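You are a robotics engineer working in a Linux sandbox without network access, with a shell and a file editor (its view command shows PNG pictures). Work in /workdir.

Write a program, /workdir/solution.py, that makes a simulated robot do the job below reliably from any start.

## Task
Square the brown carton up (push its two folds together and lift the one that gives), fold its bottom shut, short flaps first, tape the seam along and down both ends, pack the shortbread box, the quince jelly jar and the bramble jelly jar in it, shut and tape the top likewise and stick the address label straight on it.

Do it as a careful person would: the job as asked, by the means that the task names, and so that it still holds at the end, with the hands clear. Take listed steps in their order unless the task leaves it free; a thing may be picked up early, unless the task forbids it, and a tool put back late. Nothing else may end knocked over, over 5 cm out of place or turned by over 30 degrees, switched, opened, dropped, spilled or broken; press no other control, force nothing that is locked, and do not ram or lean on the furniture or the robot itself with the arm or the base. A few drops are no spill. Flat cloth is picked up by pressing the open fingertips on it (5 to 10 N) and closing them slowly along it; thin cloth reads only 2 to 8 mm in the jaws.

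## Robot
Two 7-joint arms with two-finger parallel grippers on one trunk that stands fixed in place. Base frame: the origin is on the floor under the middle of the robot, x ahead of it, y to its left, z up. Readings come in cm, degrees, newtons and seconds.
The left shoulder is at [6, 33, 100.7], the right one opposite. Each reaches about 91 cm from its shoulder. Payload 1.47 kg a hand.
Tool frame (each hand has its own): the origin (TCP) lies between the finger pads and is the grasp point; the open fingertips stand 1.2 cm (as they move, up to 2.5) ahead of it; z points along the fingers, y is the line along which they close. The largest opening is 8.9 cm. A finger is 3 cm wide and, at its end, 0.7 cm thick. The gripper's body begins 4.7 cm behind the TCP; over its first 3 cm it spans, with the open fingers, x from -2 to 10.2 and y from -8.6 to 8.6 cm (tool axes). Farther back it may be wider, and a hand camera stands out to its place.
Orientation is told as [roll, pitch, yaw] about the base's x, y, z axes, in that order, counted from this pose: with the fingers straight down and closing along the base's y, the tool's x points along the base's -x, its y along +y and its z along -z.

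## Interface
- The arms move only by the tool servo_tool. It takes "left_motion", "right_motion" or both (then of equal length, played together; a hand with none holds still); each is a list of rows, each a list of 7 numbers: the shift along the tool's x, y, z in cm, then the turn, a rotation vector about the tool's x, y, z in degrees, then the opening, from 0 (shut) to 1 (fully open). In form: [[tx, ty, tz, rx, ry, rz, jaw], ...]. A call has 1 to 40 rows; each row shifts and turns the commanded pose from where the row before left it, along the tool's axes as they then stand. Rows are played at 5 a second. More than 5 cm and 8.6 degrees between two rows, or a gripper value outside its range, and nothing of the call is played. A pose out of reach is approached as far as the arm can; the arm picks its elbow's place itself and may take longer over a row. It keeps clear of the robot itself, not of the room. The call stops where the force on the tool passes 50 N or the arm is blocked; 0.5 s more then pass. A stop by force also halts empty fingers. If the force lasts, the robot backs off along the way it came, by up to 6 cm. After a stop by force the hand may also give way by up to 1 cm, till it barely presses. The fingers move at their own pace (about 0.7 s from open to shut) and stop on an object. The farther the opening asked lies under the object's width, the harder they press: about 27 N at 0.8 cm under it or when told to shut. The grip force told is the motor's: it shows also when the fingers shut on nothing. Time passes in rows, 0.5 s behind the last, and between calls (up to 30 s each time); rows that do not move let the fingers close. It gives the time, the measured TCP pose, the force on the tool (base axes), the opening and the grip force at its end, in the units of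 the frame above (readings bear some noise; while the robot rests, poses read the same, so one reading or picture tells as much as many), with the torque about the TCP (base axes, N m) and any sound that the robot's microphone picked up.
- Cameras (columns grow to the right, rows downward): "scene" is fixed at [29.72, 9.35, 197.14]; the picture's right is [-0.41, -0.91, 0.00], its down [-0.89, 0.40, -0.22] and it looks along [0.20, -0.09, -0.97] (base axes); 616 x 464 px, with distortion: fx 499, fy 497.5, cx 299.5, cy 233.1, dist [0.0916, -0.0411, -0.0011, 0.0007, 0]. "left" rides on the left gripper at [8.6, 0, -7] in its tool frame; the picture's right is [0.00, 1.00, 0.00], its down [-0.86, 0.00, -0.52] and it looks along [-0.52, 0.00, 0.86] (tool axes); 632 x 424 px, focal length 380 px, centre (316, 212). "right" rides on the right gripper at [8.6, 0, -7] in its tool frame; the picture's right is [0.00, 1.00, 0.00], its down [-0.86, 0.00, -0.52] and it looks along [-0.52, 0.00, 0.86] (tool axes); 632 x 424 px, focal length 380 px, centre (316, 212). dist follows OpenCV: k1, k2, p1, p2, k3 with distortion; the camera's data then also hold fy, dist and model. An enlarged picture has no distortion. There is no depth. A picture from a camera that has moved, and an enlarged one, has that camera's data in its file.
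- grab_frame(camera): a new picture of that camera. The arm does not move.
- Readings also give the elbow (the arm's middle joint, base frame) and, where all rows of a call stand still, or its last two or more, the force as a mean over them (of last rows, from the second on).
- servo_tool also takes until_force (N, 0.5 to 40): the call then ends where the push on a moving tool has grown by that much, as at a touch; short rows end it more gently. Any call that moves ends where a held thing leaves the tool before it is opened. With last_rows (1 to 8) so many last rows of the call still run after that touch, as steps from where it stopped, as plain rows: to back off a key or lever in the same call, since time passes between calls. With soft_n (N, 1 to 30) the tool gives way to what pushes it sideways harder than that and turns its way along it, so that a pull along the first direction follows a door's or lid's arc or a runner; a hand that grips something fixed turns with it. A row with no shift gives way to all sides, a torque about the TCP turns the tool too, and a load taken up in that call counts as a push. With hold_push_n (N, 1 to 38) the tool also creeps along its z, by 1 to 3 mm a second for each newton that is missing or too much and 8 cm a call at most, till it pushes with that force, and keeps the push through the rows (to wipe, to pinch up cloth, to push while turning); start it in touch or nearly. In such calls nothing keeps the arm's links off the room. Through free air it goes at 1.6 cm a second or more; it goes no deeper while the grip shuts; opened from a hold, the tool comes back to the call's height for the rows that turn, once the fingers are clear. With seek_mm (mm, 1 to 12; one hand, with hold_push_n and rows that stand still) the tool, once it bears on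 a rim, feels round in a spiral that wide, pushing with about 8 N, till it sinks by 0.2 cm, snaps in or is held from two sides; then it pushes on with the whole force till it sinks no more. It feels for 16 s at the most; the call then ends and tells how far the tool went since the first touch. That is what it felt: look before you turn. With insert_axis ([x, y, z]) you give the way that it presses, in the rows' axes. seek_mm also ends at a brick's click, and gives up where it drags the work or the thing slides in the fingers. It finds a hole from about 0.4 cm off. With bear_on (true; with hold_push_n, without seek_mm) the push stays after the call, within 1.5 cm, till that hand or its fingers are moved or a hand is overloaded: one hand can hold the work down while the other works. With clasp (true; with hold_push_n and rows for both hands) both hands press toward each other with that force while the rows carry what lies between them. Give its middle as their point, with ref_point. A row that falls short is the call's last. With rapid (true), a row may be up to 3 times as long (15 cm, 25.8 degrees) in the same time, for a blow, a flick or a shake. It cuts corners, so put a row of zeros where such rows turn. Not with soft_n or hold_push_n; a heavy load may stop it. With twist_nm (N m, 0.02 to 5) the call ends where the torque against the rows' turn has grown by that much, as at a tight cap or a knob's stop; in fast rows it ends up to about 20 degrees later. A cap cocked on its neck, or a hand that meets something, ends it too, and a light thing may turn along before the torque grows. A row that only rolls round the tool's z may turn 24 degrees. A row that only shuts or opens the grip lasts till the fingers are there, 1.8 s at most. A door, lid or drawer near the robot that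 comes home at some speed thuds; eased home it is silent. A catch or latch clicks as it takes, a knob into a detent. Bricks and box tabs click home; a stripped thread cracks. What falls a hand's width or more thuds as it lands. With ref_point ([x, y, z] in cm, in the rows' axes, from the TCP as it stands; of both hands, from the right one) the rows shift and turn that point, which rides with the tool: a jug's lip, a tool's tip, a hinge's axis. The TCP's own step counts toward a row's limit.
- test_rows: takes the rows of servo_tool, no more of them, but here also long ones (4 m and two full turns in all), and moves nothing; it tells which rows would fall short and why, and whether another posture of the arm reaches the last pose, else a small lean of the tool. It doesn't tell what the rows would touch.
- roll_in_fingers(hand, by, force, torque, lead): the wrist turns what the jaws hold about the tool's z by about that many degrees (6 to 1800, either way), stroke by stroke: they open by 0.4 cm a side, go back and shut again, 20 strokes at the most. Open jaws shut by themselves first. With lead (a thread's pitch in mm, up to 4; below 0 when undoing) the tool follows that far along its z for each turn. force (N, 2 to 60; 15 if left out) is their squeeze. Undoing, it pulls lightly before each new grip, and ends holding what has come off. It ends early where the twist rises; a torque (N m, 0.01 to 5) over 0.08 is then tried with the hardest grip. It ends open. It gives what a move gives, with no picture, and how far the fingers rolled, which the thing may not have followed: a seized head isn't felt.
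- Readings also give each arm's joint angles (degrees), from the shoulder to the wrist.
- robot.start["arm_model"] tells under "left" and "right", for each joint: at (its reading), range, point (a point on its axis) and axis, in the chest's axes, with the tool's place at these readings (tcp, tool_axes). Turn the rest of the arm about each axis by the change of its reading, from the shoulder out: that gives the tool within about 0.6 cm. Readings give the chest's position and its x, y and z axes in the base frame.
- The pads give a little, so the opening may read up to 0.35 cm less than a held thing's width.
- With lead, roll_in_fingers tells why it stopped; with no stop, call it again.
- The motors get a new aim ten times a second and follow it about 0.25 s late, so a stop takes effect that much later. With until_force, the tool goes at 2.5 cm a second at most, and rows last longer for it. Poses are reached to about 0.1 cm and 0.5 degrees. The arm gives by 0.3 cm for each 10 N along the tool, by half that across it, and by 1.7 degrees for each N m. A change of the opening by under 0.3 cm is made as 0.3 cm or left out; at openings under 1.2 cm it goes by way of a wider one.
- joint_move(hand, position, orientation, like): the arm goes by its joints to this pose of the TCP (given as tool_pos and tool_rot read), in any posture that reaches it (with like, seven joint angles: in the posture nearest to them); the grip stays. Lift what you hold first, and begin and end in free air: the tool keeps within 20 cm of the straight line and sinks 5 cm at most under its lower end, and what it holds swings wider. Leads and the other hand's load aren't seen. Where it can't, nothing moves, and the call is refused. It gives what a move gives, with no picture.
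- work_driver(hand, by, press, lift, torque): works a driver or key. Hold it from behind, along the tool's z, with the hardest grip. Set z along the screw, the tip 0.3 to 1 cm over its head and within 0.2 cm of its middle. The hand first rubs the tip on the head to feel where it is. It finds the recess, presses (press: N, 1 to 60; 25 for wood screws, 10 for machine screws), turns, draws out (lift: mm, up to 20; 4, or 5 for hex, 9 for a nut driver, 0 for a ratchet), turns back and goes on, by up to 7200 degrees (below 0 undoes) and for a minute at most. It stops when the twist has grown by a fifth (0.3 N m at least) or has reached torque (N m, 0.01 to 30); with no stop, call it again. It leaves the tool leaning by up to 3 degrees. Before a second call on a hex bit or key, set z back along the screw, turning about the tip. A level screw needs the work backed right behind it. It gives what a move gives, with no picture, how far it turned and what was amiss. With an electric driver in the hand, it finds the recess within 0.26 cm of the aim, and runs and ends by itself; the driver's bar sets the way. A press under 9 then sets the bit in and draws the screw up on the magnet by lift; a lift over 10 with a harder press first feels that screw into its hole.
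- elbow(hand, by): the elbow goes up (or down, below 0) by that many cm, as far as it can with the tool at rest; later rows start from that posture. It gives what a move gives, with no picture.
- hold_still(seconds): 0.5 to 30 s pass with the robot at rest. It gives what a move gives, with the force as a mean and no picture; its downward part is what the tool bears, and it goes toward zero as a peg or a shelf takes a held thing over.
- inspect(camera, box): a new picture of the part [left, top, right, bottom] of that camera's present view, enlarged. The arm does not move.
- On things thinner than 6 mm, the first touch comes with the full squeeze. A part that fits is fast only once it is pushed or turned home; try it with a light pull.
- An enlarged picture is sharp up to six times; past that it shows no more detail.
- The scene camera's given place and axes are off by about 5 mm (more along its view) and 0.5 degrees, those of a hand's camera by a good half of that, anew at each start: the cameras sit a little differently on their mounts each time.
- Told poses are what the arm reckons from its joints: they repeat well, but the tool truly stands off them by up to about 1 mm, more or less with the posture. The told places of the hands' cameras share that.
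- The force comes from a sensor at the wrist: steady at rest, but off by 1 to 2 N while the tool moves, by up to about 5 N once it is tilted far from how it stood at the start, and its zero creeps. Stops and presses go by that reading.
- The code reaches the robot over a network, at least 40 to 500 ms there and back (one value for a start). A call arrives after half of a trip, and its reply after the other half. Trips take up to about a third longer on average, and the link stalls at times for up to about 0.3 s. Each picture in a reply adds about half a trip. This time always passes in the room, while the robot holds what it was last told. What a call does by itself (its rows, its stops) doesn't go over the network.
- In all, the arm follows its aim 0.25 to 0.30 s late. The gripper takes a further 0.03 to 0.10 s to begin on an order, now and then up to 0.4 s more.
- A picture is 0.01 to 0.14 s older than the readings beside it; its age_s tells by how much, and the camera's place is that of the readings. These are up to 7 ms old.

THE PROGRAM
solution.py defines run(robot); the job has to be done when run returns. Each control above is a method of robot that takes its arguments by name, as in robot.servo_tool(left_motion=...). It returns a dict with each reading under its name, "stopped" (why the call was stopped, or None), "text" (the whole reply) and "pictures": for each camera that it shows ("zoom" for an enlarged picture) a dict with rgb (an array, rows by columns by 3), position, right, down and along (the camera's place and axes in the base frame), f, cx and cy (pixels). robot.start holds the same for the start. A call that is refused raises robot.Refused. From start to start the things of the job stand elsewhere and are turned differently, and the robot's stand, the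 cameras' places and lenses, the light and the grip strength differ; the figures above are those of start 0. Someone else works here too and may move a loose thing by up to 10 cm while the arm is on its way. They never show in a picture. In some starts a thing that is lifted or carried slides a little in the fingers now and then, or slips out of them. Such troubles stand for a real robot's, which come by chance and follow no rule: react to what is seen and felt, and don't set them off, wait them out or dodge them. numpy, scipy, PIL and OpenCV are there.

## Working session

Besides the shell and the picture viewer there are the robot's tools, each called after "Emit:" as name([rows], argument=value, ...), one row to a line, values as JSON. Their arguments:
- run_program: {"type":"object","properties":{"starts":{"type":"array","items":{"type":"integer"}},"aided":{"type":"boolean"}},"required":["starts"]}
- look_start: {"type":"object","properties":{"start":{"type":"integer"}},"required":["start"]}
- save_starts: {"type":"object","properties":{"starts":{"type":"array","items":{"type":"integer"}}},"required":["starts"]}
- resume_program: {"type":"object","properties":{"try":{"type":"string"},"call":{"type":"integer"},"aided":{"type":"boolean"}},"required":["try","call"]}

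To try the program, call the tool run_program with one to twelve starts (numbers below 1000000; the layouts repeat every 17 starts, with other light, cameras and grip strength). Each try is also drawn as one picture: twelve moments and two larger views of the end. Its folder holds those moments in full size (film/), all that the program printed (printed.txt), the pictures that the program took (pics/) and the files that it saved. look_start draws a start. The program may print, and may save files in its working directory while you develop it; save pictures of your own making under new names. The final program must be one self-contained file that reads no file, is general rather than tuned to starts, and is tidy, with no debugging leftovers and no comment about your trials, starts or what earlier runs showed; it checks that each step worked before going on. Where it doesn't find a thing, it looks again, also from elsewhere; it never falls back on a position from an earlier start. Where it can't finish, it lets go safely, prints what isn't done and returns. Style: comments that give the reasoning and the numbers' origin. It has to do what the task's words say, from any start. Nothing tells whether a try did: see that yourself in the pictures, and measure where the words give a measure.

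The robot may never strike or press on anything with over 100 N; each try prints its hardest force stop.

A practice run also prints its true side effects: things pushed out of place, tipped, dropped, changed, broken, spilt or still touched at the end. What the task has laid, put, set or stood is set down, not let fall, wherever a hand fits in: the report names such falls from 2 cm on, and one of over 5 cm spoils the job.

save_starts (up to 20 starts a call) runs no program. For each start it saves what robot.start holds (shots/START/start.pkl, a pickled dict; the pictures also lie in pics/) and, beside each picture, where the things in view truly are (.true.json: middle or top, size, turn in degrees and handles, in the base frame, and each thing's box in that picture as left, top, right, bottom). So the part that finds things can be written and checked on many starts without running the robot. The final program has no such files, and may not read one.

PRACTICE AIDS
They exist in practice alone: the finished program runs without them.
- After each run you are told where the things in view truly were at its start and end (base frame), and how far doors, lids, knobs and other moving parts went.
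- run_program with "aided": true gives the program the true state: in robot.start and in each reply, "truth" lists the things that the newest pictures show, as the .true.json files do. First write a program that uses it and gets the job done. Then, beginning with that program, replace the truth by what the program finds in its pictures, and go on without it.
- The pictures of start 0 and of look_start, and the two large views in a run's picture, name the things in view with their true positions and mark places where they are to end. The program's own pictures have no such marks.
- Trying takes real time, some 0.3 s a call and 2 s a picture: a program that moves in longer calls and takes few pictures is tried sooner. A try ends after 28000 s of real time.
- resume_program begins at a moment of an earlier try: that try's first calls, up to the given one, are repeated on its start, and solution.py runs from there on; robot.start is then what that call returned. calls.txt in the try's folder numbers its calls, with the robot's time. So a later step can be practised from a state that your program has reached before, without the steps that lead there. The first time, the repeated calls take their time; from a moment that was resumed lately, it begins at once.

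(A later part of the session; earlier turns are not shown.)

```bash
cd /workdir && sed -n 1,420p src/p3_job.py
```

```text
# ---------------------------------------------------------------- the job

TABLE_HEIGHT = 74.0  # a standard bench; the first touch makes it exact
WORK_X = 61.5  # the carton is well on the table here, and both arms reach all its sides
CROSSWISE = -90  # the carton's yaw when its length runs from left to right
GOOD_MATCH = 0.72  # an outline's agreement with 8 wrong pixels to 100 right ones

# How far the carton is kept to the left of the gun's handle, from which the tape roll stands out by 8.
FLAT_GAP = 32.5  # the flat carton reaches 22.5 to the right of its origin
CLASP_GAP = 31.0  # half the carton's length, and 12 for the right hand at its end
TAPING_GAP = 27.5  # just room for the gun to be turned round

# Pitch and toe of a hand that carries the carton, best first; a flatter, straighter hand reaches
# farther. The left one begins steep, to keep off the goods.
LOW_LEANS = (50, 35), (55, 28), (62, 22)
CLASP_LEANS = {"left": ((15, 40), *LOW_LEANS), "right": LOW_LEANS}

# width is where the fingers grip, radius covers the footprint, lean is how far the hand leans
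# on it, and slot is its place in the carton: along, across, and the hand's yaw to the carton.
Good = namedtuple("Good", "name shape width height radius lean slot")
GOODS = (Good("shortbread box", SHORTBREAD, 5.0, 4.5, 6.0, 0, (3.3, 0.0, 180)),
         Good("quince jelly jar", QUINCE, 4.5, 6.0, 2.6, 8, (-3.3, 2.95, 180)),
         Good("bramble jelly jar", BRAMBLE, 4.5, 6.0, 2.6, 8, (-3.3, -2.95, 0)))
UPRIGHT_REACH = 69.5  # from the shoulder, with the fingers straight down and the elbow still bent

# The gun is held from above near the front of its handle, as close to its centre of weight as
# the fingers get. The lower edge of its nose and the roller's axle are given in the tool's frame.
GUN_LENGTH, HANDLE_WIDTH = 24.5, 1.9  # the length from the middle of the handle to the nose
NOSE, TAIL, ROLLER, ROLLER_RADIUS = vec(-21.7, 0, 3.1), 8.7, vec(-20.5, -3.17, 0.2), 1.2
PINCHED = 3.2  # from the label's middle to the fingertips
TAPE_DOWN = 4.2  # how far the tape goes down the ends: nearly half the wall


def carton_axes(yaw):
    """Along the carton, to the robot's right, and across it, away from the robot."""
    return heading(yaw), heading(yaw + 90)


def flap_stances(foot):
    """The upright carton from open to shut. A flap springs back by nearly half of its fold."""
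    return [standing(foot, *flaps) for flaps in ((0, 0, 0), (50, 0, 0), (86, 50, 0), (86, 50, 50))]


def clasp(middle, yaw, gap, pitch, toe):
    """Both hands with their fingertips gap outside the short walls, pitched up and toed in toward middle.

    Two spread fingertips a side hold the carton against turning between them.
    """
    along, across = carton_axes(yaw)
    forward, poses = across * sind(pitch) - UP * cosd(pitch), {}
    for hand, out in zip(HANDS, (-along, along)):
        axes = frame(forward * cosd(toe) - out * sind(toe), out)
        poses[hand] = tips_at(middle + out * (END + gap) + axes[:, 0] * HALF_FINGER, axes, 0.4)
    return poses


def reaching_down(outward, spin):
    """The joints of an arm that points outward, with the elbow up and the last joint turned by about spin."""
    return outward, 20, 0, 80, 0, 80, np.clip(spin, -165, 165)


def on_nose(nose, yaw, pitch):
    """The right hand's pose with the gun's nose there, pointing along yaw and down by pitch."""
    axes = frame(-UP * cosd(pitch) - heading(yaw) * sind(pitch), UP * sind(pitch) - heading(yaw) * cosd(pitch))
    return Pose(nose - axes @ NOSE, axes, 0.6)


def gun_way(gun, home):
    """The right hand's poses from the lying gun till it hangs nose down, and its joints at the first.

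    The gun is nose heavy and may swivel in the fingers, so its nose stays close over the table
    until it is upright. It is turned half round, which unwinds the last joint: steeply, to keep
    the handle off the carton, and a little to the left of its home, to keep the roll off the label.
    """
    nose = gun.at + heading(gun.yaw) * GUN_LENGTH
    end = vec(58, home.at[1] + 4.5, gun.at[2] + 3.5)
    outward = bearing(end - SHOULDER["right"])
    spin = wrap(bearing(gun.at - SHOULDER["right"]) - gun.yaw - 179) - 1
    way = [on_nose(nose, gun.yaw, 0)]
    # The handle is raised first, with just enough of the turn to take the last joint off its end.
    way += [within_reach("right", on_nose(nose + UP * 0.4, gun.yaw + spin * pitch / 600, pitch))
            for pitch in (2, 12, 24, 35)]
    nose = (way[-1].at + way[-1].axes @ NOSE) * vec(1, 1, 0) + UP * end[2]
    spin += wrap(outward + 180 - gun.yaw - spin)
    stations = [(nose + (end - nose) * s, gun.yaw + spin * s, 36 + 21 * sind(gun.yaw + spin * s) ** 2)
                for s in np.linspace(0.12, 1, 9)]
    stations += [(end + vec(x, 0, z), outward + 180, pitch) for x, z, pitch in ((5, 0, 63), (11, 0, 90), (11, 7, 90))]
    way += [within_reach("right", on_nose(*station)) for station in stations]
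    return way, reaching_down(outward, spin)


def nearest_turn(way, here):
    """The number of the pose that is turned most like here; of equal ones, the last."""
    return int(np.argmax([np.trace(pose.axes.T @ here.axes) + 1e-3 * k for k, pose in enumerate(way)]))


def pinch(middle, yaw, tilt, jaw=0):
    """The right hand, tilted down, with its fingertips at the near end of a label that lies there."""
    along = heading(yaw)
    return tips_at(middle - along * PINCHED, frame(along * cosd(tilt) - UP * sind(tilt), np.cross(along, UP)), jaw)


def together(stations):
    return {hand: [poses[hand] for poses in stations] for hand in HANDS}


class Job:
    def __init__(self, robot):
        self.robot = robot
        self.arms = Arms(robot)
        self.table = TABLE_HEIGHT
        self.mounts = {hand: np.zeros(6) for hand in HANDS}
        self.views = []  # the newest pictures of the carton, while it has not been touched since
        self.carton = self.gun = self.gun_home = self.label = None
        self.handle = None  # how the gun's handle lay in the fingers when it was gripped
        self.goods = {}
        self.fallen = set()  # the jars that were last seen lying; their place is then that of the lid
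        self.free = None  # the plan's cells where the table is bare
        self.put_back = None  # takes what a hand carries back to where it came from

    # ------------------------------------------------------------ looking

    def picture(self, hand):
        return View(self.robot.grab_frame(camera=hand)["pictures"][hand], self.mounts[hand])

    def look(self, **poses):
        """A picture from each of these poses; the hands then go back to their starting posture."""
        views = []
        for hand, pose in poses.items():
            self.arms.ready("right" if hand == "left" else "left")
            self.arms.travel(hand, pose)
            views.append(self.picture(hand))
        self.arms.ready(hand)
        return views

    def stand_aside(self, hand):
        """Leaves the whole space over the carton to the other arm."""
        side = 1 if hand == "left" else -1
        y = side * max(side * self.carton.at[1] + 50, 30)
        self.arms.travel(hand, Pose(vec(48, y, self.table + 37), rpy(0, 10, 180)))

    def overview(self, y):
        """High over the table's front edge: the picture takes in a strip 80 cm wide."""
        return camera_at(vec(48, y, self.table + 50), vec(60, y, self.table))

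    def overviews(self, name, hand, views=()):
        """The given pictures, and then new ones of that hand's half of the table, till a thing is found."""
        if views:
            yield views
        for y in (30, 55, 8, 42):
            yield self.look(**{hand: self.overview(y if hand == "left" else -y)})
        raise Failed(f"the {name} is not to be seen")

    def search(self, shape, name, hand, views=(), **limits):
        """Finds a thing in the given pictures, or else in new ones."""
        for views in self.overviews(name, hand, views):
            found = find(views, shape, self.table, vec(WORK_X, views[0].eye[1]), **limits)
            if found.match > GOOD_MATCH:
                return found

    def carton_view(self, hand):
        """From the front and the side, so that the upright corners stand against the table."""
        x, y = min(self.carton.at[0], 66), self.carton.at[1]
        side = 1 if hand == "left" else -1
        return camera_at(vec(x - 17, y + 17 * side, self.table + 46), vec(x - 3, y + 2 * side, self.table + 6))

    def see_carton(self, *shapes):
        """Finds the carton in whichever of these stances fits best, and returns that one's number."""
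        for again in (False, True):
            if again or not self.views:
                self.views = self.look(**{hand: self.carton_view(hand) for hand in HANDS})
            fits = [find(self.views, shape, self.table, self.carton.at, CROSSWISE, 30, 80) for shape in shapes]
            best = int(np.argmax([found.match for found in fits]))
            moved = flat_distance(fits[best].at, self.carton.at)
            if fits[best].match > GOOD_MATCH / 2:
                self.carton = fits[best]
            if fits[best].match > GOOD_MATCH and (again or moved < 12):
                return best
        raise Failed("the carton does not stand as it should")

    def survey(self):
        """Finds all the things, and where the table is bare. The hand farther from its place goes first."""
        for hand in sorted(HANDS, key=lambda h: flat_distance(self.arms.aim[h].at, READY[h]), reverse=True):
            self.arms.ready(hand)
        views = self.look(left=self.overview(28), right=self.overview(-30))
        self.carton = self.search(FLAT, "flat carton", "left", views, yaw=CROSSWISE, yaw_range=80)
        for good in GOODS:
            self.search_good(good, views[:1])
        self.gun = self.search(GUN, "tape gun", "right", views[1:])
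        self.label = self.search(LABEL, "label", "right", views[1:])
        views += self.look(left=self.overview(self.work_y(CLASP_GAP) + 42))  # where the goods can be put aside
        self.free = sum(view.plan(view.masks["table"], self.table) for view in views) > 0.5

    def feel_table(self):
        """Touches the table's top on the clear spot nearest to the middle of the work."""
        room = cv2.distanceTransform(self.free.astype(np.uint8), cv2.DIST_L2, 5) * PLAN_STEP
        far = np.hypot(PLAN_X[:, None] - 58, PLAN_Y[None] - self.gun.at[1] - 6)
        i, j = np.unravel_index(np.argmin(far + 1000 * (room < 3)), far.shape)
        hand = "left" if PLAN_Y[j] > 0 else "right"
        down = tips_at(vec(PLAN_X[i], PLAN_Y[j], self.table), rpy(0, 0, 180), 0)
        self.arms.travel(hand, shifted(down, UP * 18))
        self.arms.go(hand, shifted(down, UP * 4))
        if not self.arms.go(hand, shifted(down, -UP * 2), step=0.3, touch=3):
            raise Setback("the table is not where it was seen")
        felt = self.arms.measured(hand).at[2] - down.at[2]
        self.arms.shift(hand, UP * 18)
        self.arms.ready(hand)
        self.table += felt

    # ------------------------------------------------------------ trying and checking

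    def achieve(self, done, action, tries=3):
        """Repeats an action until a look shows that it has worked."""
        trouble = "it did not come out right"
        for _ in range(tries):
            if self.attempt(done):
                return
            try:
                action()
            except Setback as setback:
                trouble = self.start_afresh(setback)
            self.views = []
        if not self.attempt(done):
            raise Failed(trouble)

    def attempt(self, action, tries=4):
        """Repeats an action that checks itself."""
        for _ in range(tries):
            try:
                return action()
            except Setback as setback:
                trouble = self.start_afresh(setback)
        raise Failed(trouble)

    def start_afresh(self, setback):
        """Clears the way for another try, and returns what the trouble was."""
        self.views = []
        self.withdraw()
        if self.arms.carrying:
            raise Failed(f"{setback}, and the {self.arms.carrying} hand cannot set down what it holds")
        return str(setback)

    def withdraw(self):
        """Brings both hands clear and empty. What one of them still carries goes back to its place."""
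        arms = self.arms
        for hand in sorted(HANDS, key=lambda h: h == arms.carrying):
            for let_go in (self.put_back, self.put_back, self.unwind, self.put_back, self.unwind, self.put_down):
                if hand == arms.carrying:
                    with contextlib.suppress(Setback):
                        let_go()
            with contextlib.suppress(Setback):  # the other hand may still come clear
                here = arms.measured(hand)
                if here.at[2] < self.table + 26:
                    back = shifted(here, UP * 1.5 - here.axes[:, 2] * 4)
                    high = shifted(back, UP * max(0, self.table + 28 - back.at[2]))
                    arms.go(hand, within_reach(hand, back), within_reach(hand, high), step=2)
                if arms.carrying:
                    self.stand_aside(hand)
        for hand in HANDS:
            with contextlib.suppress(Setback):
                arms.ready(hand)

    def unwind(self):
        """Takes a carrying arm's joints off their ends, so high that what it holds swings over everything."""
        hand = self.arms.carrying
        here = self.arms.aim[hand]
        with contextlib.suppress(Setback):  # a joint at its end makes it fall short
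            self.arms.go(hand, within_reach(hand, here._replace(at=vec(*here.at[:2], self.table + 38))))
        if self.arms.carrying:
            self.arms.travel(hand, Pose(READY[hand] + UP * 6, rpy(0, 0, 180)))

    def put_down(self):
        """The last resort: lowers what is carried over the table until it rests there, and lets go."""
        arms, hand = self.arms, self.arms.carrying
        arms.approach(**{hand: [shifted(arms.aim[hand], X * max(0, WORK_X - arms.aim[hand].at[0]))]})
        arms.shift(hand, UP * (self.table + 2.5 - arms.aim[hand].at[2]), step=0.5, touch=3)
        arms.carrying = None
        arms.grip(hand, 1)

    # ------------------------------------------------------------ making room

    def work_y(self, gap):
        """So far left of the gun's handle, but no farther right than the left arm reaches."""
        return max((self.gun_home or self.gun).at[1] + gap, -5)

    def in_the_way(self, x, y, radius):
        """Whether the flat carton, or the left hand at the carton's end, will pass over this spot.

        The hand and its camera stand out 28 cm from the carton's middle when it clasps, and its
        knuckles would meet the standing flaps when it takes a good from within 18 cm.
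        """
        middle = self.work_y(CLASP_GAP)
        zones = (5, middle + 28), (9, middle + 18), (12, self.work_y(FLAT_GAP) + 13)  # depth and left edge
        return np.any([(x - radius < WORK_X + depth) & (y - radius < edge) for depth, edge in zones], 0)

    def extra_lean(self, good, at):
        """Leaning the hand brings the wrist nearer to the shoulder, for things beyond upright reach."""
        beyond = flat_distance(at, SHOULDER["left"]) - UPRIGHT_REACH
        return max(0, math.degrees(math.asin(np.clip(beyond / WRIST, -1, 0.7))) - good.lean)

    def needs_parking(self, good):
        found = self.goods[good]
        ends = [0] if good.shape.period == 0 else [-3.5, 3.5]  # the box counts as two discs
        discs = [found.at + heading(found.yaw) * end for end in ends]
        return self.extra_lean(good, found.at) > 1 or any(self.in_the_way(x, y, 2.8) for x, y, _ in discs)

    def parking_spot(self, good, farthest=np.inf):
        """The nearest clear spot out of the way, and the height at which the good can get there."""
        x, y = np.meshgrid(PLAN_X, PLAN_Y, indexing="ij")
        start = self.goods[good].at
        room = cv2.distanceTransform(self.free.astype(np.uint8), cv2.DIST_L2, 5) * PLAN_STEP
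        reach = np.hypot(x - SHOULDER["left"][0], y - SHOULDER["left"][1])
        spare = room - good.radius - 2  # 2 cm from edges and 3 from other goods leave room for the fingers
        length = np.maximum(np.hypot(x - start[0], y - start[1]), 0.1)
        crossed = np.zeros(x.shape, bool)
        for other, found in self.goods.items():
            if other is not good:
                dx, dy = found.at[:2] - start[:2]
                touching = good.radius + other.radius
                spare = np.minimum(spare, np.hypot(x - found.at[0], y - found.at[1]) - touching - 3)
                share = np.clip(((x - start[0]) * dx + (y - start[1]) * dy) / length ** 2, 0, 1)
                crossed |= np.hypot((x - start[0]) * share - dx, (y - start[1]) * share - dy) < touching + 1.5
        usable = (spare > -2) & (reach < UPRIGHT_REACH - 1) & (x < farthest) & ~self.in_the_way(x, y, good.radius + 0.7)
        if not usable.any():
            raise Failed(f"there is no room to put the {good.name} aside")
        cost = length + 10 * crossed + 200 * np.maximum(0, -spare)  # a tight spot only if there is no other
        best = np.unravel_index(np.argmin(np.where(usable, cost, np.inf)), x.shape)
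        return vec(x[best], y[best], self.table), 8 if crossed[best] else 2

    def mark_free(self, good):
        """The place that a good leaves counts as bare, as far as the table's front edge."""
        at = self.goods[good].at
        self.free |= (np.hypot(PLAN_X[:, None] - at[0], PLAN_Y[None] - at[1]) < good.radius + 3) & (
            PLAN_X[:, None] > PLAN_X[self.free.sum(1) > 40][0])

    def make_room(self):
        """Puts aside the goods that are in the way or far off, the leftmost first."""
        for good in sorted(self.goods, key=lambda g: -self.goods[g].at[1]):
            self.achieve(lambda: not self.needs_parking(good), lambda: self.park(good), tries=4)

    def park(self, good):
        """Moves the good to a clear spot, and looks how it has come to stand there."""
        self.make_graspable(good)
        start = self.pick(good)
        self.mark_free(good)
        spot, lift = self.parking_spot(good)
        end = start._replace(at=vec(*spot[:2], start.at[2]))
        self.arms.go("left", within_reach("left", shifted(start, UP * lift)), shifted(end, UP * lift), step=2)
        self.set_down(good, end)
        self.goods[good] = self.goods[good]._replace(at=spot)
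        self.make_graspable(good)
        self.arms.go("left", within_reach("left", shifted(self.arms.aim["left"], UP * 8)))

    # ------------------------------------------------------------ handling the goods

    def grasp_pose(self, good):
        """The left hand's pose on the good, and its axes once the good hangs square in the jaws."""
        found = self.goods[good]
        outward = bearing(found.at - SHOULDER["left"])
        if good.shape.period:
            yaw = outward + wrap(found.yaw - outward, 180)
        else:
            def clear(yaw):  # the open fingers stand 3.5 to 4.7 cm from the jar's axis
                fingers = [found.at + heading(yaw + 90) * side for side in (-4.1, 4.1)]
                others = [other.at for other in self.goods.values() if other is not found]
                return min([4.5] + [flat_distance(finger, other) for finger in fingers for other in others])
            yaw = max((outward + d for d in (0, 25, -25, 50, -50, 75)), key=clear)
        extra = self.extra_lean(good, found.at)
        axes = turn(np.cross(heading(outward), UP), extra) @ rpy(0, good.lean, 180 + yaw)
        at = vec(*found.at[:2], self.table + good.height + 0.6)  # high, to keep the hand above the flaps
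        return Pose(at, axes, (good.width + 2.6) / STROKE), rpy(0, good.lean + extra * cosd(yaw - outward), 180 + yaw)

    def see_good(self, good, views, guess, radius):
        """Whether the good shows there; if so, its place is noted."""
        found = find(views, good.shape, self.table, guess, radius=radius)
        if found.match > GOOD_MATCH:
            self.fallen.discard(good)
        elif good.shape.period == 0:
            found = find(views, fallen_lid(good.shape.colour), self.table, guess, radius=radius)
            if found.match < 0.5:  # the jar may hide a part of it
                return False
            self.fallen.add(good)
        else:
            return False
        self.goods[good] = found
        return True

    def search_good(self, good, views=()):
        for views in self.overviews(good.name, "left", views):
            if self.see_good(good, views, vec(WORK_X + 10, 35), 45):
                return

    def go_over(self, grasp):
        """Brings the open left hand 9 cm behind that pose, by a high way if it has far to go."""
        above, here = within_reach("left", shifted(grasp, -grasp.axes[:, 2] * 9, 1)), self.arms.aim["left"]
        if flat_distance(here.at, above.at) > 5 or np.trace(here.axes.T @ above.axes) < 2:  # turned by 60
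            self.arms.go("left", within_reach("left", shifted(here, UP * max(0, self.table + 24 - here.at[2]))))
            self.arms.travel("left", above._replace(at=vec(*above.at[:2], self.table + 26)))
        self.arms.go("left", above)
        return above

    def hover(self, good):
        """Finds the good from close over it, until it stays where it was seen."""
        for _ in range(4):
            before = self.goods[good]
            above = self.go_over(self.grasp_pose(good)[0])
            for aside in (0, 12, -12):  # glare on its top moves with the camera
                if aside:
                    eye = above.at + above.axes @ (CAMERA_AT + Y * aside) + UP * 10
                    way = shifted(above, UP * 12), camera_at(eye, before.at, above.axes[:, 0])
                    self.arms.go("left", *[within_reach("left", pose) for pose in way])
                if self.see_good(good, [self.picture("left")], before.at, 14):
                    break
            else:
                self.search_good(good)
            if flat_distance(self.goods[good].at, before.at) < 2:
                return
        raise Setback(f"the {good.name} does not stay in its place")
```

```bash
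cd /workdir && sed -n 420,800p src/p3_job.py
```

```text
    def make_graspable(self, good):
        """Finds the good anew, and sets right what a fall or another hand has done to it."""
        for _ in range(3):
            self.hover(good)
            found = self.goods[good]
            crosswise = abs(sind(found.yaw - bearing(found.at - SHOULDER["left"]))) if good.shape.period else 0
            if good in self.fallen:
                self.stand_up(good)
            elif self.extra_lean(good, found.at) * crosswise > 13:  # the far finger would pass over it
                self.draw_near(good)
            else:
                return
        raise Setback(f"the {good.name} cannot be taken as it lies")

    def draw_near(self, good):
        """Slides the box into upright reach under the spread fingertips, clear of the other goods."""
        arms, found = self.arms, self.goods[good]
        outward = bearing(found.at - SHOULDER["left"])
        beyond = flat_distance(found.at, SHOULDER["left"]) - UPRIGHT_REACH
        end = max((found.at - heading(outward + d) * beyond for d in (0, 20, -20)), key=lambda at: min(
            [10] + [flat_distance(at, other.at) for other in self.goods.values() if other is not found]))
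        axes = rpy(0, self.extra_lean(good, found.at) + 3, 180 + outward)
        top = tips_at(found.at + UP * good.height + axes[:, 0] * HALF_FINGER, axes, 0.3)
        self.go_over(shifted(top, UP * 2))
        arms.approach(left=[shifted(top, UP)], step=1)
        arms.press("left", UP, 7, arms.force("left"))
        arms.shift("left", end - found.at, step=1)
        arms.shift("left", UP * 6)
        self.goods[good] = found._replace(at=end)

    def stand_up(self, good):
        """Takes a fallen jar by its body and stands it on a clear spot near the table's front edge.

        The hand leans over the lid by 15 degrees at first, and the other way by 66 at last, where it
        nearly touches the table. The jar rights itself from what is left of the quarter turn.
        """
        arms, lid = self.arms, self.goods[good].at
        view, = self.look(left=camera_at(lid + vec(-1, 0, 32), lid))
        if not self.see_good(good, [view], lid, 14) or good not in self.fallen:
            return
        lid, axis = self.goods[good].at, heading(self.goods[good].yaw)
        sides = lid + UP * good.radius + np.multiply.outer(np.outer((1, -1), np.linspace(1.5, 5, 15)), axis)
        bare = view.sample(view.masks["table"], view.project(sides)).sum(1)
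        axis *= 1 if bare[0] > bare[1] else -1  # from the base to the lid, beyond which the table shows
        held = 3.2  # the fingers take it that far from its base
        axes = frame(-UP * cosd(15) - axis * sind(15), axis)
        grasp, _ = leant("left", Pose(lid - axis * (5.5 - held) + UP * 3.3, axes, 0.9))
        self.mark_free(good)
        spot, _ = self.parking_spot(good, WORK_X - 2)
        yaw = 180 + bearing(spot - SHOULDER["left"])
        end = Pose(spot + UP * (held + 0.5), rpy(0, 66, yaw))
        self.take(good, grasp, 2 * good.radius, grasp)
        arms.go("left", within_reach("left", shifted(grasp, UP * 20)))
        arms.travel("left", Pose(end.at + UP * 22, rpy(0, 0, yaw)))
        arms.go("left", shifted(end, UP * 12), shifted(end, UP * 2), step=2)
        arms.go("left", shifted(end, -UP), step=0.3, touch=3)
        arms.carrying = None
        arms.grip("left", 0.9)
        arms.shift("left", UP * 20, step=2)
        self.goods[good] = self.goods[good]._replace(at=spot)

    def take(self, good, grasp, width, rest):
        """Grips the good at grasp. Should it have to go back, the hand sets it down at rest."""
        arms = self.arms
        self.go_over(grasp)
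        arms.go("left", within_reach("left", shifted(grasp, -grasp.axes[:, 2] * 7)))
        arms.approach(left=[grasp], step=1)
        arms.grip("left", (width - 1.6) / STROKE)  # far enough under its width for the full squeeze
        if abs(arms.width("left") - width) > 0.9:  # a box on its side is 0.5 narrower
            arms.grip("left", 1)
            raise Setback(f"the fingers missed the {good.name}")

        def put_back():
            way = [shifted(pose, UP * max(0, self.table + 26 - pose.at[2])) for pose in (arms.aim["left"], rest)]
            arms.go("left", *[within_reach("left", pose) for pose in (*way, shifted(rest, UP * 2))], step=3)
            self.set_down(good, rest)
        arms.carrying, self.put_back = "left", put_back

    def pick(self, good):
        """Grips the good. Returns the hand's pose there, turned so that the good hangs upright."""
        grasp, axes = self.grasp_pose(good)
        start = Pose(grasp.at, axes)
        self.take(good, grasp, good.width, start)
        return start

    def set_down(self, good, pose, rise=9):
        """Lowers the good until it stands, lets go and lifts the hand."""
        self.arms.go("left", shifted(pose, -UP * 0.8), step=0.3, touch=3)
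        self.arms.carrying = None
        self.arms.grip("left", (good.width + 1) / STROKE)
        self.arms.go("left", within_reach("left", shifted(self.arms.aim["left"], UP * rise)), step=2)

    def slot(self, good):
        along, across = carton_axes(self.carton.yaw)
        return self.carton.at + along * good.slot[0] + across * good.slot[1] + UP * 2 * BOARD

    def is_packed(self, good):
        """Whether the good's colour shows in the carton's mouth, on a patch of 3 square cm at least."""
        view, = self.look(left=camera_at(self.carton.at + vec(-4, 2, 44), self.carton.at))
        mouth = block((0, 0, 2 * SHUT_END), (LENGTH, WIDTH, 0)) @ turn(UP, self.carton.yaw).T + self.carton.at
        pixels = np.sum(silhouette(view.size, [view.project(mouth)]) & view.masks[good.shape.colour])
        return pixels * (40 / view.focal) ** 2 > 3

    def pack(self, good):
        """Lowers the good into its slot.

        The hand is nearly as wide as the carton is long, so the slots lie near the middle. Its
        camera stays outside the nearest long flap, and its lean keeps its body inside that flap.
        """
        arms = self.arms
        self.see_carton(standing(SHUT_END))
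        if good not in self.goods:
            self.search_good(good)
        self.make_graspable(good)
        if self.extra_lean(good, self.goods[good].at) > 1:
            self.park(good)
        start = self.pick(good)
        first, last = bearing(start.axes[:, 0]) + 180, self.carton.yaw + 90 + good.slot[2]
        end = Pose(self.slot(good) + UP * (start.at[2] - self.table), rpy(0, good.lean, last))
        clear = UP * (SHUT_END + OPEN_END + 2)  # over the standing flaps
        inward = (self.carton.at - self.slot(good)) * vec(0.5, 0.5, 0)
        between = Pose((start.at + end.at) / 2 + clear, rpy(0, good.lean, (first + last) / 2))
        way = shifted(start, UP * 3), shifted(start, clear), between, shifted(end, clear + inward)
        arms.go("left", *[within_reach("left", pose) for pose in way], step=3, swing=7)
        along, across = carton_axes(self.carton.yaw)
        for outward, aside in ((0, 0), (0.6, 0.4), (0.6, -0.4)):  # should it land on another good
            target = shifted(end, along * math.copysign(outward, good.slot[0]) + across * aside)
            arms.go("left", shifted(target, UP * 11 + inward), shifted(target, UP * 8), shifted(target, UP * 1.2),
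                    step=1, touch=5)
            if arms.aim["left"].at[2] < target.at[2] + 2:
                self.set_down(good, target, rise=20)
                del self.goods[good]
                return
            arms.shift("left", UP * 4, step=2)
        arms.go("left", shifted(end, clear + inward), between, step=3)
        raise Setback(f"the {good.name} does not go into its place")

    # ------------------------------------------------------------ squaring the carton

    def flat_is_placed(self):
        self.see_carton(FLAT)
        goal = vec(WORK_X, self.work_y(FLAT_GAP))
        return flat_distance(self.carton.at, goal) < 1.5 and abs(self.carton.yaw - CROSSWISE) < 7

    def place_flat(self):
        """Slides the flat carton, under the fingertips of both hands, to where they reach its folds."""
        arms, yaw = self.arms, self.carton.yaw
        start = self.carton.at + heading(yaw) * WIDTH / 2
        end = vec(WORK_X, self.work_y(FLAT_GAP) - WIDTH / 2, self.table)

        def touch(hand, share, up, lean):
            side = -10 if hand == "left" else 10
            point = start + (end - start) * share + heading(yaw + (CROSSWISE - yaw) * share) * side
            outward = heading(bearing(start - SHOULDER[hand]))
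            axes = frame(outward * sind(lean) - UP * cosd(lean), outward)
            return tips_at(point + UP * (2 * BOARD + up) + axes[:, 0] * HALF_FINGER, axes, 0)
        # The hands lean toward their shoulders as far as their reach needs.
        leans = {hand: min(range(25, 51, 5), key=lambda lean: sum(
            beyond_reach(hand, touch(hand, share, 0, lean)) for share in (0, 1))) for hand in HANDS}

        def station(share, up):
            return {hand: within_reach(hand, touch(hand, share, up, leans[hand])) for hand in HANDS}
        arms.move(**together([station(0, 18), station(0, 9)]))
        arms.approach(**together([station(0, 1)]), step=1)
        depth = {hand: arms.press(hand, UP, 8, arms.force(hand)) - 1 for hand in HANDS}
        way = together([station(share, 0) for share in np.linspace(0, 1, 5)])
        arms.move(**{hand: [shifted(pose, -UP * depth[hand]) for pose in way[hand]] for hand in HANDS}, step=2)
        arms.move(**together([station(1, 16)]))

    def calibrate(self):
        """Sees the flat carton from three sides with each camera, and corrects the cameras' mounts."""
        middle = self.carton.at + heading(self.carton.yaw) * WIDTH / 2
        views = list(self.views)
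        for back, aside, height, spin in ((9, 22, 42, 75), (12, 14, 40, -25)):
            views += self.look(**{
                hand: camera_at(middle + vec(-back, aside * side, height), middle + vec(-1, 4 * side, 0),
                                heading(-spin * side)) for hand, side in zip(HANDS, (1, -1))})
        found = fit(views, FLAT, self.table, vec(*self.carton.at[:2], self.carton.yaw), list(self.mounts.values()))
        if found.match < GOOD_MATCH:  # the carton has been moved meanwhile
            for mount in self.mounts.values():
                mount[:] = 0
            raise Setback("the pictures of the flat carton do not agree")
        self.carton = found

    def square(self):
        """Pushes the two folds together and lifts the right one, which gives.

        The left fingertips brace the left fold. The creases spring back by 45 degrees, so the
        right hand leans the carton on, past square, as far as the creases go.
        """
        arms, origin = self.arms, self.carton.at
        along, across = carton_axes(self.carton.yaw)
        give = 0.103  # cm that each arm yields sideways to one newton, at this reach
        first, left_fold = self.carton.form[0], -LENGTH / 2
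        slide = 10 if first < 10 else 0  # it is let slide to the right, to keep the left hand off the goods

        def brace(s, tilt=6, z=0.0):
            axes = frame(along * sind(tilt) - UP * cosd(tilt), -along)
            corner = origin + along * s + UP * (z + 2 * HALF_FINGER * sind(tilt) - 0.05)
            return tips_at(corner + axes[:, 0] * HALF_FINGER, axes, 0.5)

        def lifter(s, z, tilt=13, gap=6):
            """The right hand with the pad of its outer finger at s and z."""
            axes = frame(-along * sind(tilt) - UP * cosd(tilt), across)
            pad = origin + along * s + UP * z
            return tips_at(pad - (along * cosd(tilt) - UP * sind(tilt)) * gap / 2, axes, gap / STROKE)

        def astride(skew, slid, push, down, tilt, gap=3.5):
            """The right hand astride the lifted fold: one fingertip on each wall."""
            r = WIDTH - gap * sind(tilt) / sind(skew) * min(1, (skew - 16) / 45)
            return lifter(slid + LENGTH / 2 + r * cosd(skew) + BOARD * sind(skew) - push,
                          2 * BOARD + r * sind(skew) - down, tilt, gap)

        def station(skew, slack=0.0, up=0.0):
            """Both hands at that skew. The push that it takes falls as the walls rise."""
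            force, slid, tilt, gap = (np.interp(skew, (25, 35, 45, 65, 85), column) for column in (
                (17, 12, 10, 8, 6), vec(0, 0.1, 0.3, 0.7, 1) * slide, (14, 18, 22, 28, 30), (6, 5.5, 5, 4, 3.5)))
            push = -slack or force * give
            lean = max(6, skew - 64)  # the brace leans away from the rising wall
            rise = 2 * HALF_FINGER * sind(lean) * cosd(skew) / sind(skew) if skew > 60 else 0
            return {"left": brace(slid + left_fold + push + rise - 0.3 * sind(skew), lean, up),
                    "right": astride(skew, slid, push, -up, tilt, gap)}

        def flat_station(angle, push, up=0.0):
            return {"left": brace(left_fold + push, z=up),
                    "right": lifter(LENGTH / 2 + WIDTH * cosd(angle) - push, 2 * BOARD + WIDTH * sind(angle) + up)}

        if first < 10:
            arms.move(**together([flat_station(0, -1, up) for up in (16, 9)]))
            arms.approach(**together([flat_station(0, -1, 1.2)]), step=1)
            arms.move(**together([flat_station(0, -1, 0.05)]), step=0.6)
            push = 26 * give  # the pad has to carry the fold by friction alone at first
            arms.move(**together([flat_station(0, push)]), step=0.6)
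            arms.move(**together([flat_station(angle, push) for angle in (8, 16)]), step=0.5)
        else:  # an earlier attempt has left it half open
            arms.move(**together([station(first, 2, up) for up in (18, 9)]))
            arms.approach(**together([station(first, 2, 1.2)]), step=1)
            arms.move(**together([station(first, 1.5, 0.05)]), step=0.6)
        # The jaws lag behind the arms, so each stretch is a call of its own.
        for stretch in ((25, 35, 45, 55, 65), (75, 85, 92)):
            if stretch[-1] > first:
                arms.move(**together([station(skew) for skew in stretch if skew > first]), step=1.2)
        # From here the right hand alone holds the carton, by pressing it onto the table.
        arms.go("right", astride(92, slide, 0.6, 1.3, 30), step=0.6)
        arms.go("left", brace(slide - 11.8, 28), brace(slide - 14, 28, 3), brace(slide - 17, 10, 20), step=2)
        arms.go("left", Pose(vec(45, origin[1] + 24, self.table + 28), rpy(0, 0, 180)))

        def past_square(skew, push, down):
            return astride(skew, slide, push, down, min(30, 90 - skew / 2))
        for last in (107, 122, 137):  # the creases end at 135
            arms.go("right", *[past_square(skew, 0.5, np.interp(skew, (92, 115, 148), (1.3, 0.7, 0.4)))
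                               for skew in (last - 10, last - 5, last)], step=1)
        arms.go("right", *[past_square(skew, 0, 0) for skew in (128, 117, 105, 92)],
                astride(88, slide, -2, -4, 30), astride(88, slide, -4, -12, 20), step=1.5)
        self.carton = self.carton._replace(at=origin + along * slide)

    # ------------------------------------------------------------ turning and moving the carton

    def tumble(self, goal, ahead, below):
        """Clasps the short walls and turns the carton's near side up.

        ahead and below are how far it reaches from the walls' middle, away from the robot and down.
        """
        arms, yaw = self.arms, self.carton.yaw
        along, across = carton_axes(yaw)
        # The hands pitch through the quarter turn from as flat as they can lie; the offset from the
        # walls' middle keeps them clear of the table. Each aims squeeze cm into its wall.
        offset, toe, pitch, squeeze = 1.5, 45, 65, 0.9
        start = self.carton.at + UP * (below + offset) - across * offset
        if below == SIDE:  # on its side it may still lean
            start += along * (below + offset) * cosd(self.carton.form[0])
        end = vec(*goal, self.table + ahead + offset - 0.1)
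        arms.move(**together([clasp(start + UP * 16 - across * 3, yaw, 4, 30, toe),
                              clasp(start + UP * 8, yaw, 3, pitch, toe)]))
        arms.approach(**together([clasp(start, yaw, 2, pitch, toe)]), step=1)
        self.squeeze(clasp(start, yaw, -squeeze, pitch, toe))
        stations = []
        for s in np.linspace(0, 1, 7):  # the lowest corner stays 1.2 cm above the table
            height = self.table + (below + offset) * cosd(90 * s) + (ahead + offset) * sind(90 * s) + 1.2
            stations.append(clasp(vec(*(start + (end - start) * s)[:2], height), yaw + (CROSSWISE - yaw) * s,
                                  -squeeze, pitch - 90 * s, toe))
        self.carton = self.carton._replace(at=vec(*goal, self.table))
        arms.move(**together(stations + [clasp(end, CROSSWISE, -squeeze, pitch - 90, toe)]), step=1.5)
        arms.move(**together([clasp(end, CROSSWISE, 1, pitch - 90, toe)]), step=0.7)
        arms.move(**together([clasp(end, CROSSWISE, 3, pitch - 90, toe), clasp(end + UP * 16, CROSSWISE, 5, 0, toe)]))

    def squeeze(self, poses):
        """Closes the clasp, and checks that both hands feel the carton between them."""
        arms = self.arms
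        before = {hand: arms.force(hand) for hand in HANDS}
        arms.move(**together([poses]), step=0.8)
        apart = unit(poses["left"].at - poses["right"].at)
        felt = [(arms.force(hand) - before[hand]) @ apart * side for hand, side in zip(HANDS, (1, -1))]
        if not 2 < np.mean(felt) < 22:  # the arms' give makes about 8 N of it; 22 is a wall 1.5 cm off
            arms.move(**{hand: [shifted(poses[hand], apart * side * 4)] for hand, side in zip(HANDS, (1, -1))}, step=1)
            raise Setback("the hands did not get hold of the carton")

    def turn_over(self, before, after, ahead, below):
        """A quarter turn, from one stance to the other."""
        def goal():
            return WORK_X + 1, self.work_y(CLASP_GAP)  # it settles a little toward the robot
        self.achieve(lambda: self.see_carton(before, after) == 1, lambda: self.tumble(goal(), ahead, below))

    def bring(self, stances, place=None, yaw=CROSSWISE):
        """Has the carton, which is in one of these upright stances, stand at that place and yaw."""
        goal = vec(WORK_X, self.work_y(CLASP_GAP), self.table) if place is None else place

        def there():
            self.see_carton(*stances)
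            return flat_distance(self.carton.at, goal) < 2.5 and abs(self.carton.yaw - yaw) < 5
        self.achieve(there, lambda: self.carry(goal, yaw, stances[0].level + 0.8))

    def carry(self, goal, yaw, height):
        """Clasps the carton at that height and moves it to that place and yaw.

        If it has been knocked so far round that an end is out of reach, it is taken by its long
        walls instead, brought to the place and turned back a little. Its ends are then in reach.
        """
        arms, start, end, squeeze = self.arms, self.carton.at + UP * height, goal + UP * height, 0.7

        def plan(first, last, wall):
            """By how much the hands would fall short, with 2 cm to spare, and their poses on the way."""
            def pose(hand, lean, share, gap):
                middle = start + (end - start) * share
                return clasp(middle, first + (last - first) * share, gap + wall - END, *lean)[hand]

            def shortfall(hand, lean):
                return sum(beyond_reach(hand, shifted(pose(hand, lean, share, 3), X * 2)) for share in (0, 1))
            leans = {hand: min(CLASP_LEANS[hand], key=lambda lean: shortfall(hand, lean)) for hand in HANDS}

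            def station(share, up, gap):
                return {hand: within_reach(hand, shifted(pose(hand, lean, share, gap), UP * up))
                        for hand, lean in leans.items()}
            return sum(shortfall(*choice) for choice in leans.items()), station
        short, station = plan(self.carton.yaw, yaw, END)
        way_round = math.copysign(1, CROSSWISE - self.carton.yaw)
        other = plan(self.carton.yaw + 90 * way_round, self.carton.yaw + 105 * way_round, SIDE)
        if other[0] + 4 < short:  # 4 is less than the gap and the spare that were reckoned with
            station = other[1]
        arms.move(**together([station(0, 18, 4), station(0, 10, 3)]))
        arms.approach(**together([station(0, 3, 2.5), station(0, 0, 1.5)]), step=1)
        self.squeeze(station(0, 0, -squeeze))
        self.carton = self.carton._replace(at=goal)
        arms.move(**together([station(share, 1, -squeeze) for share in np.linspace(0, 1, 6)]
                             + [station(1, -0.1, -squeeze)]), step=1.5)
        arms.move(**together([station(1, 0, 1)]), step=0.7)
        arms.move(**together([station(1, 0, 2.5), station(1, 18, 4)]))

    # ------------------------------------------------------------ folding the flaps

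    def at_mouth(self, foot):
        """Gives points by their place outward from the middle, across and up from the short flaps' creases."""
        along, across = carton_axes(self.carton.yaw)
        middle = self.carton.at + UP * (foot + SHORT_WALL / 2)
        outward = {"left": -along, "right": along}
        return outward, across, lambda hand, out, x, z: middle + outward[hand] * out + across * x + UP * z

    def fold_short_flaps(self, foot):
        """Pushes both short flaps in, past level, which takes most of the spring out of their creases."""
        outward, across, point = self.at_mouth(foot)

        def poke(angle, r, up=0.0):
            """Both hands' shut fingertips on the flaps at that angle, r from the creases."""
            off = BOARD + 0.65 * abs(cosd(angle + 20))  # the board, and half the fingertips
            s, z = LENGTH / 2 - r * sind(angle) + off * cosd(angle), r * cosd(angle) + off * sind(angle) + up
            return {hand: tips_at(point(hand, s, 0, z), frame(-UP * cosd(20) - out * sind(20), across), 0)
                    for hand, out in outward.items()}
        self.arms.move(**together([poke(-30, 6, 12), poke(-30, 6, 6)]))
        self.arms.approach(**together([poke(-25, 6)]), step=1)
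        # The fingertips slide toward the creases, so that their friction holds the carton down.
        arc = (-5, 5.5), (15, 4.9), (30, 4.5), (45, 4.2), (60, 4.0), (80, 3.9), (100, 3.9), (110, 3.9)
        self.arms.move(**together([poke(angle, r) for angle, r in arc]), step=0.8)
        self.arms.move(**together([poke(110, 3.9, 6), poke(-20, 6, 6), poke(-30, 6, 12)]), step=1.5)

    def fold_long_flaps(self, foot):
        """Folds the far and then the near long flap over the short ones.

        A long flap jams on a short one that has sprung up. So each hand comes in from its end
        with the jaws spread, holds its short flap down with one finger, and closes the other
        finger over the long flap. The two hands' sideways pushes cancel.
```

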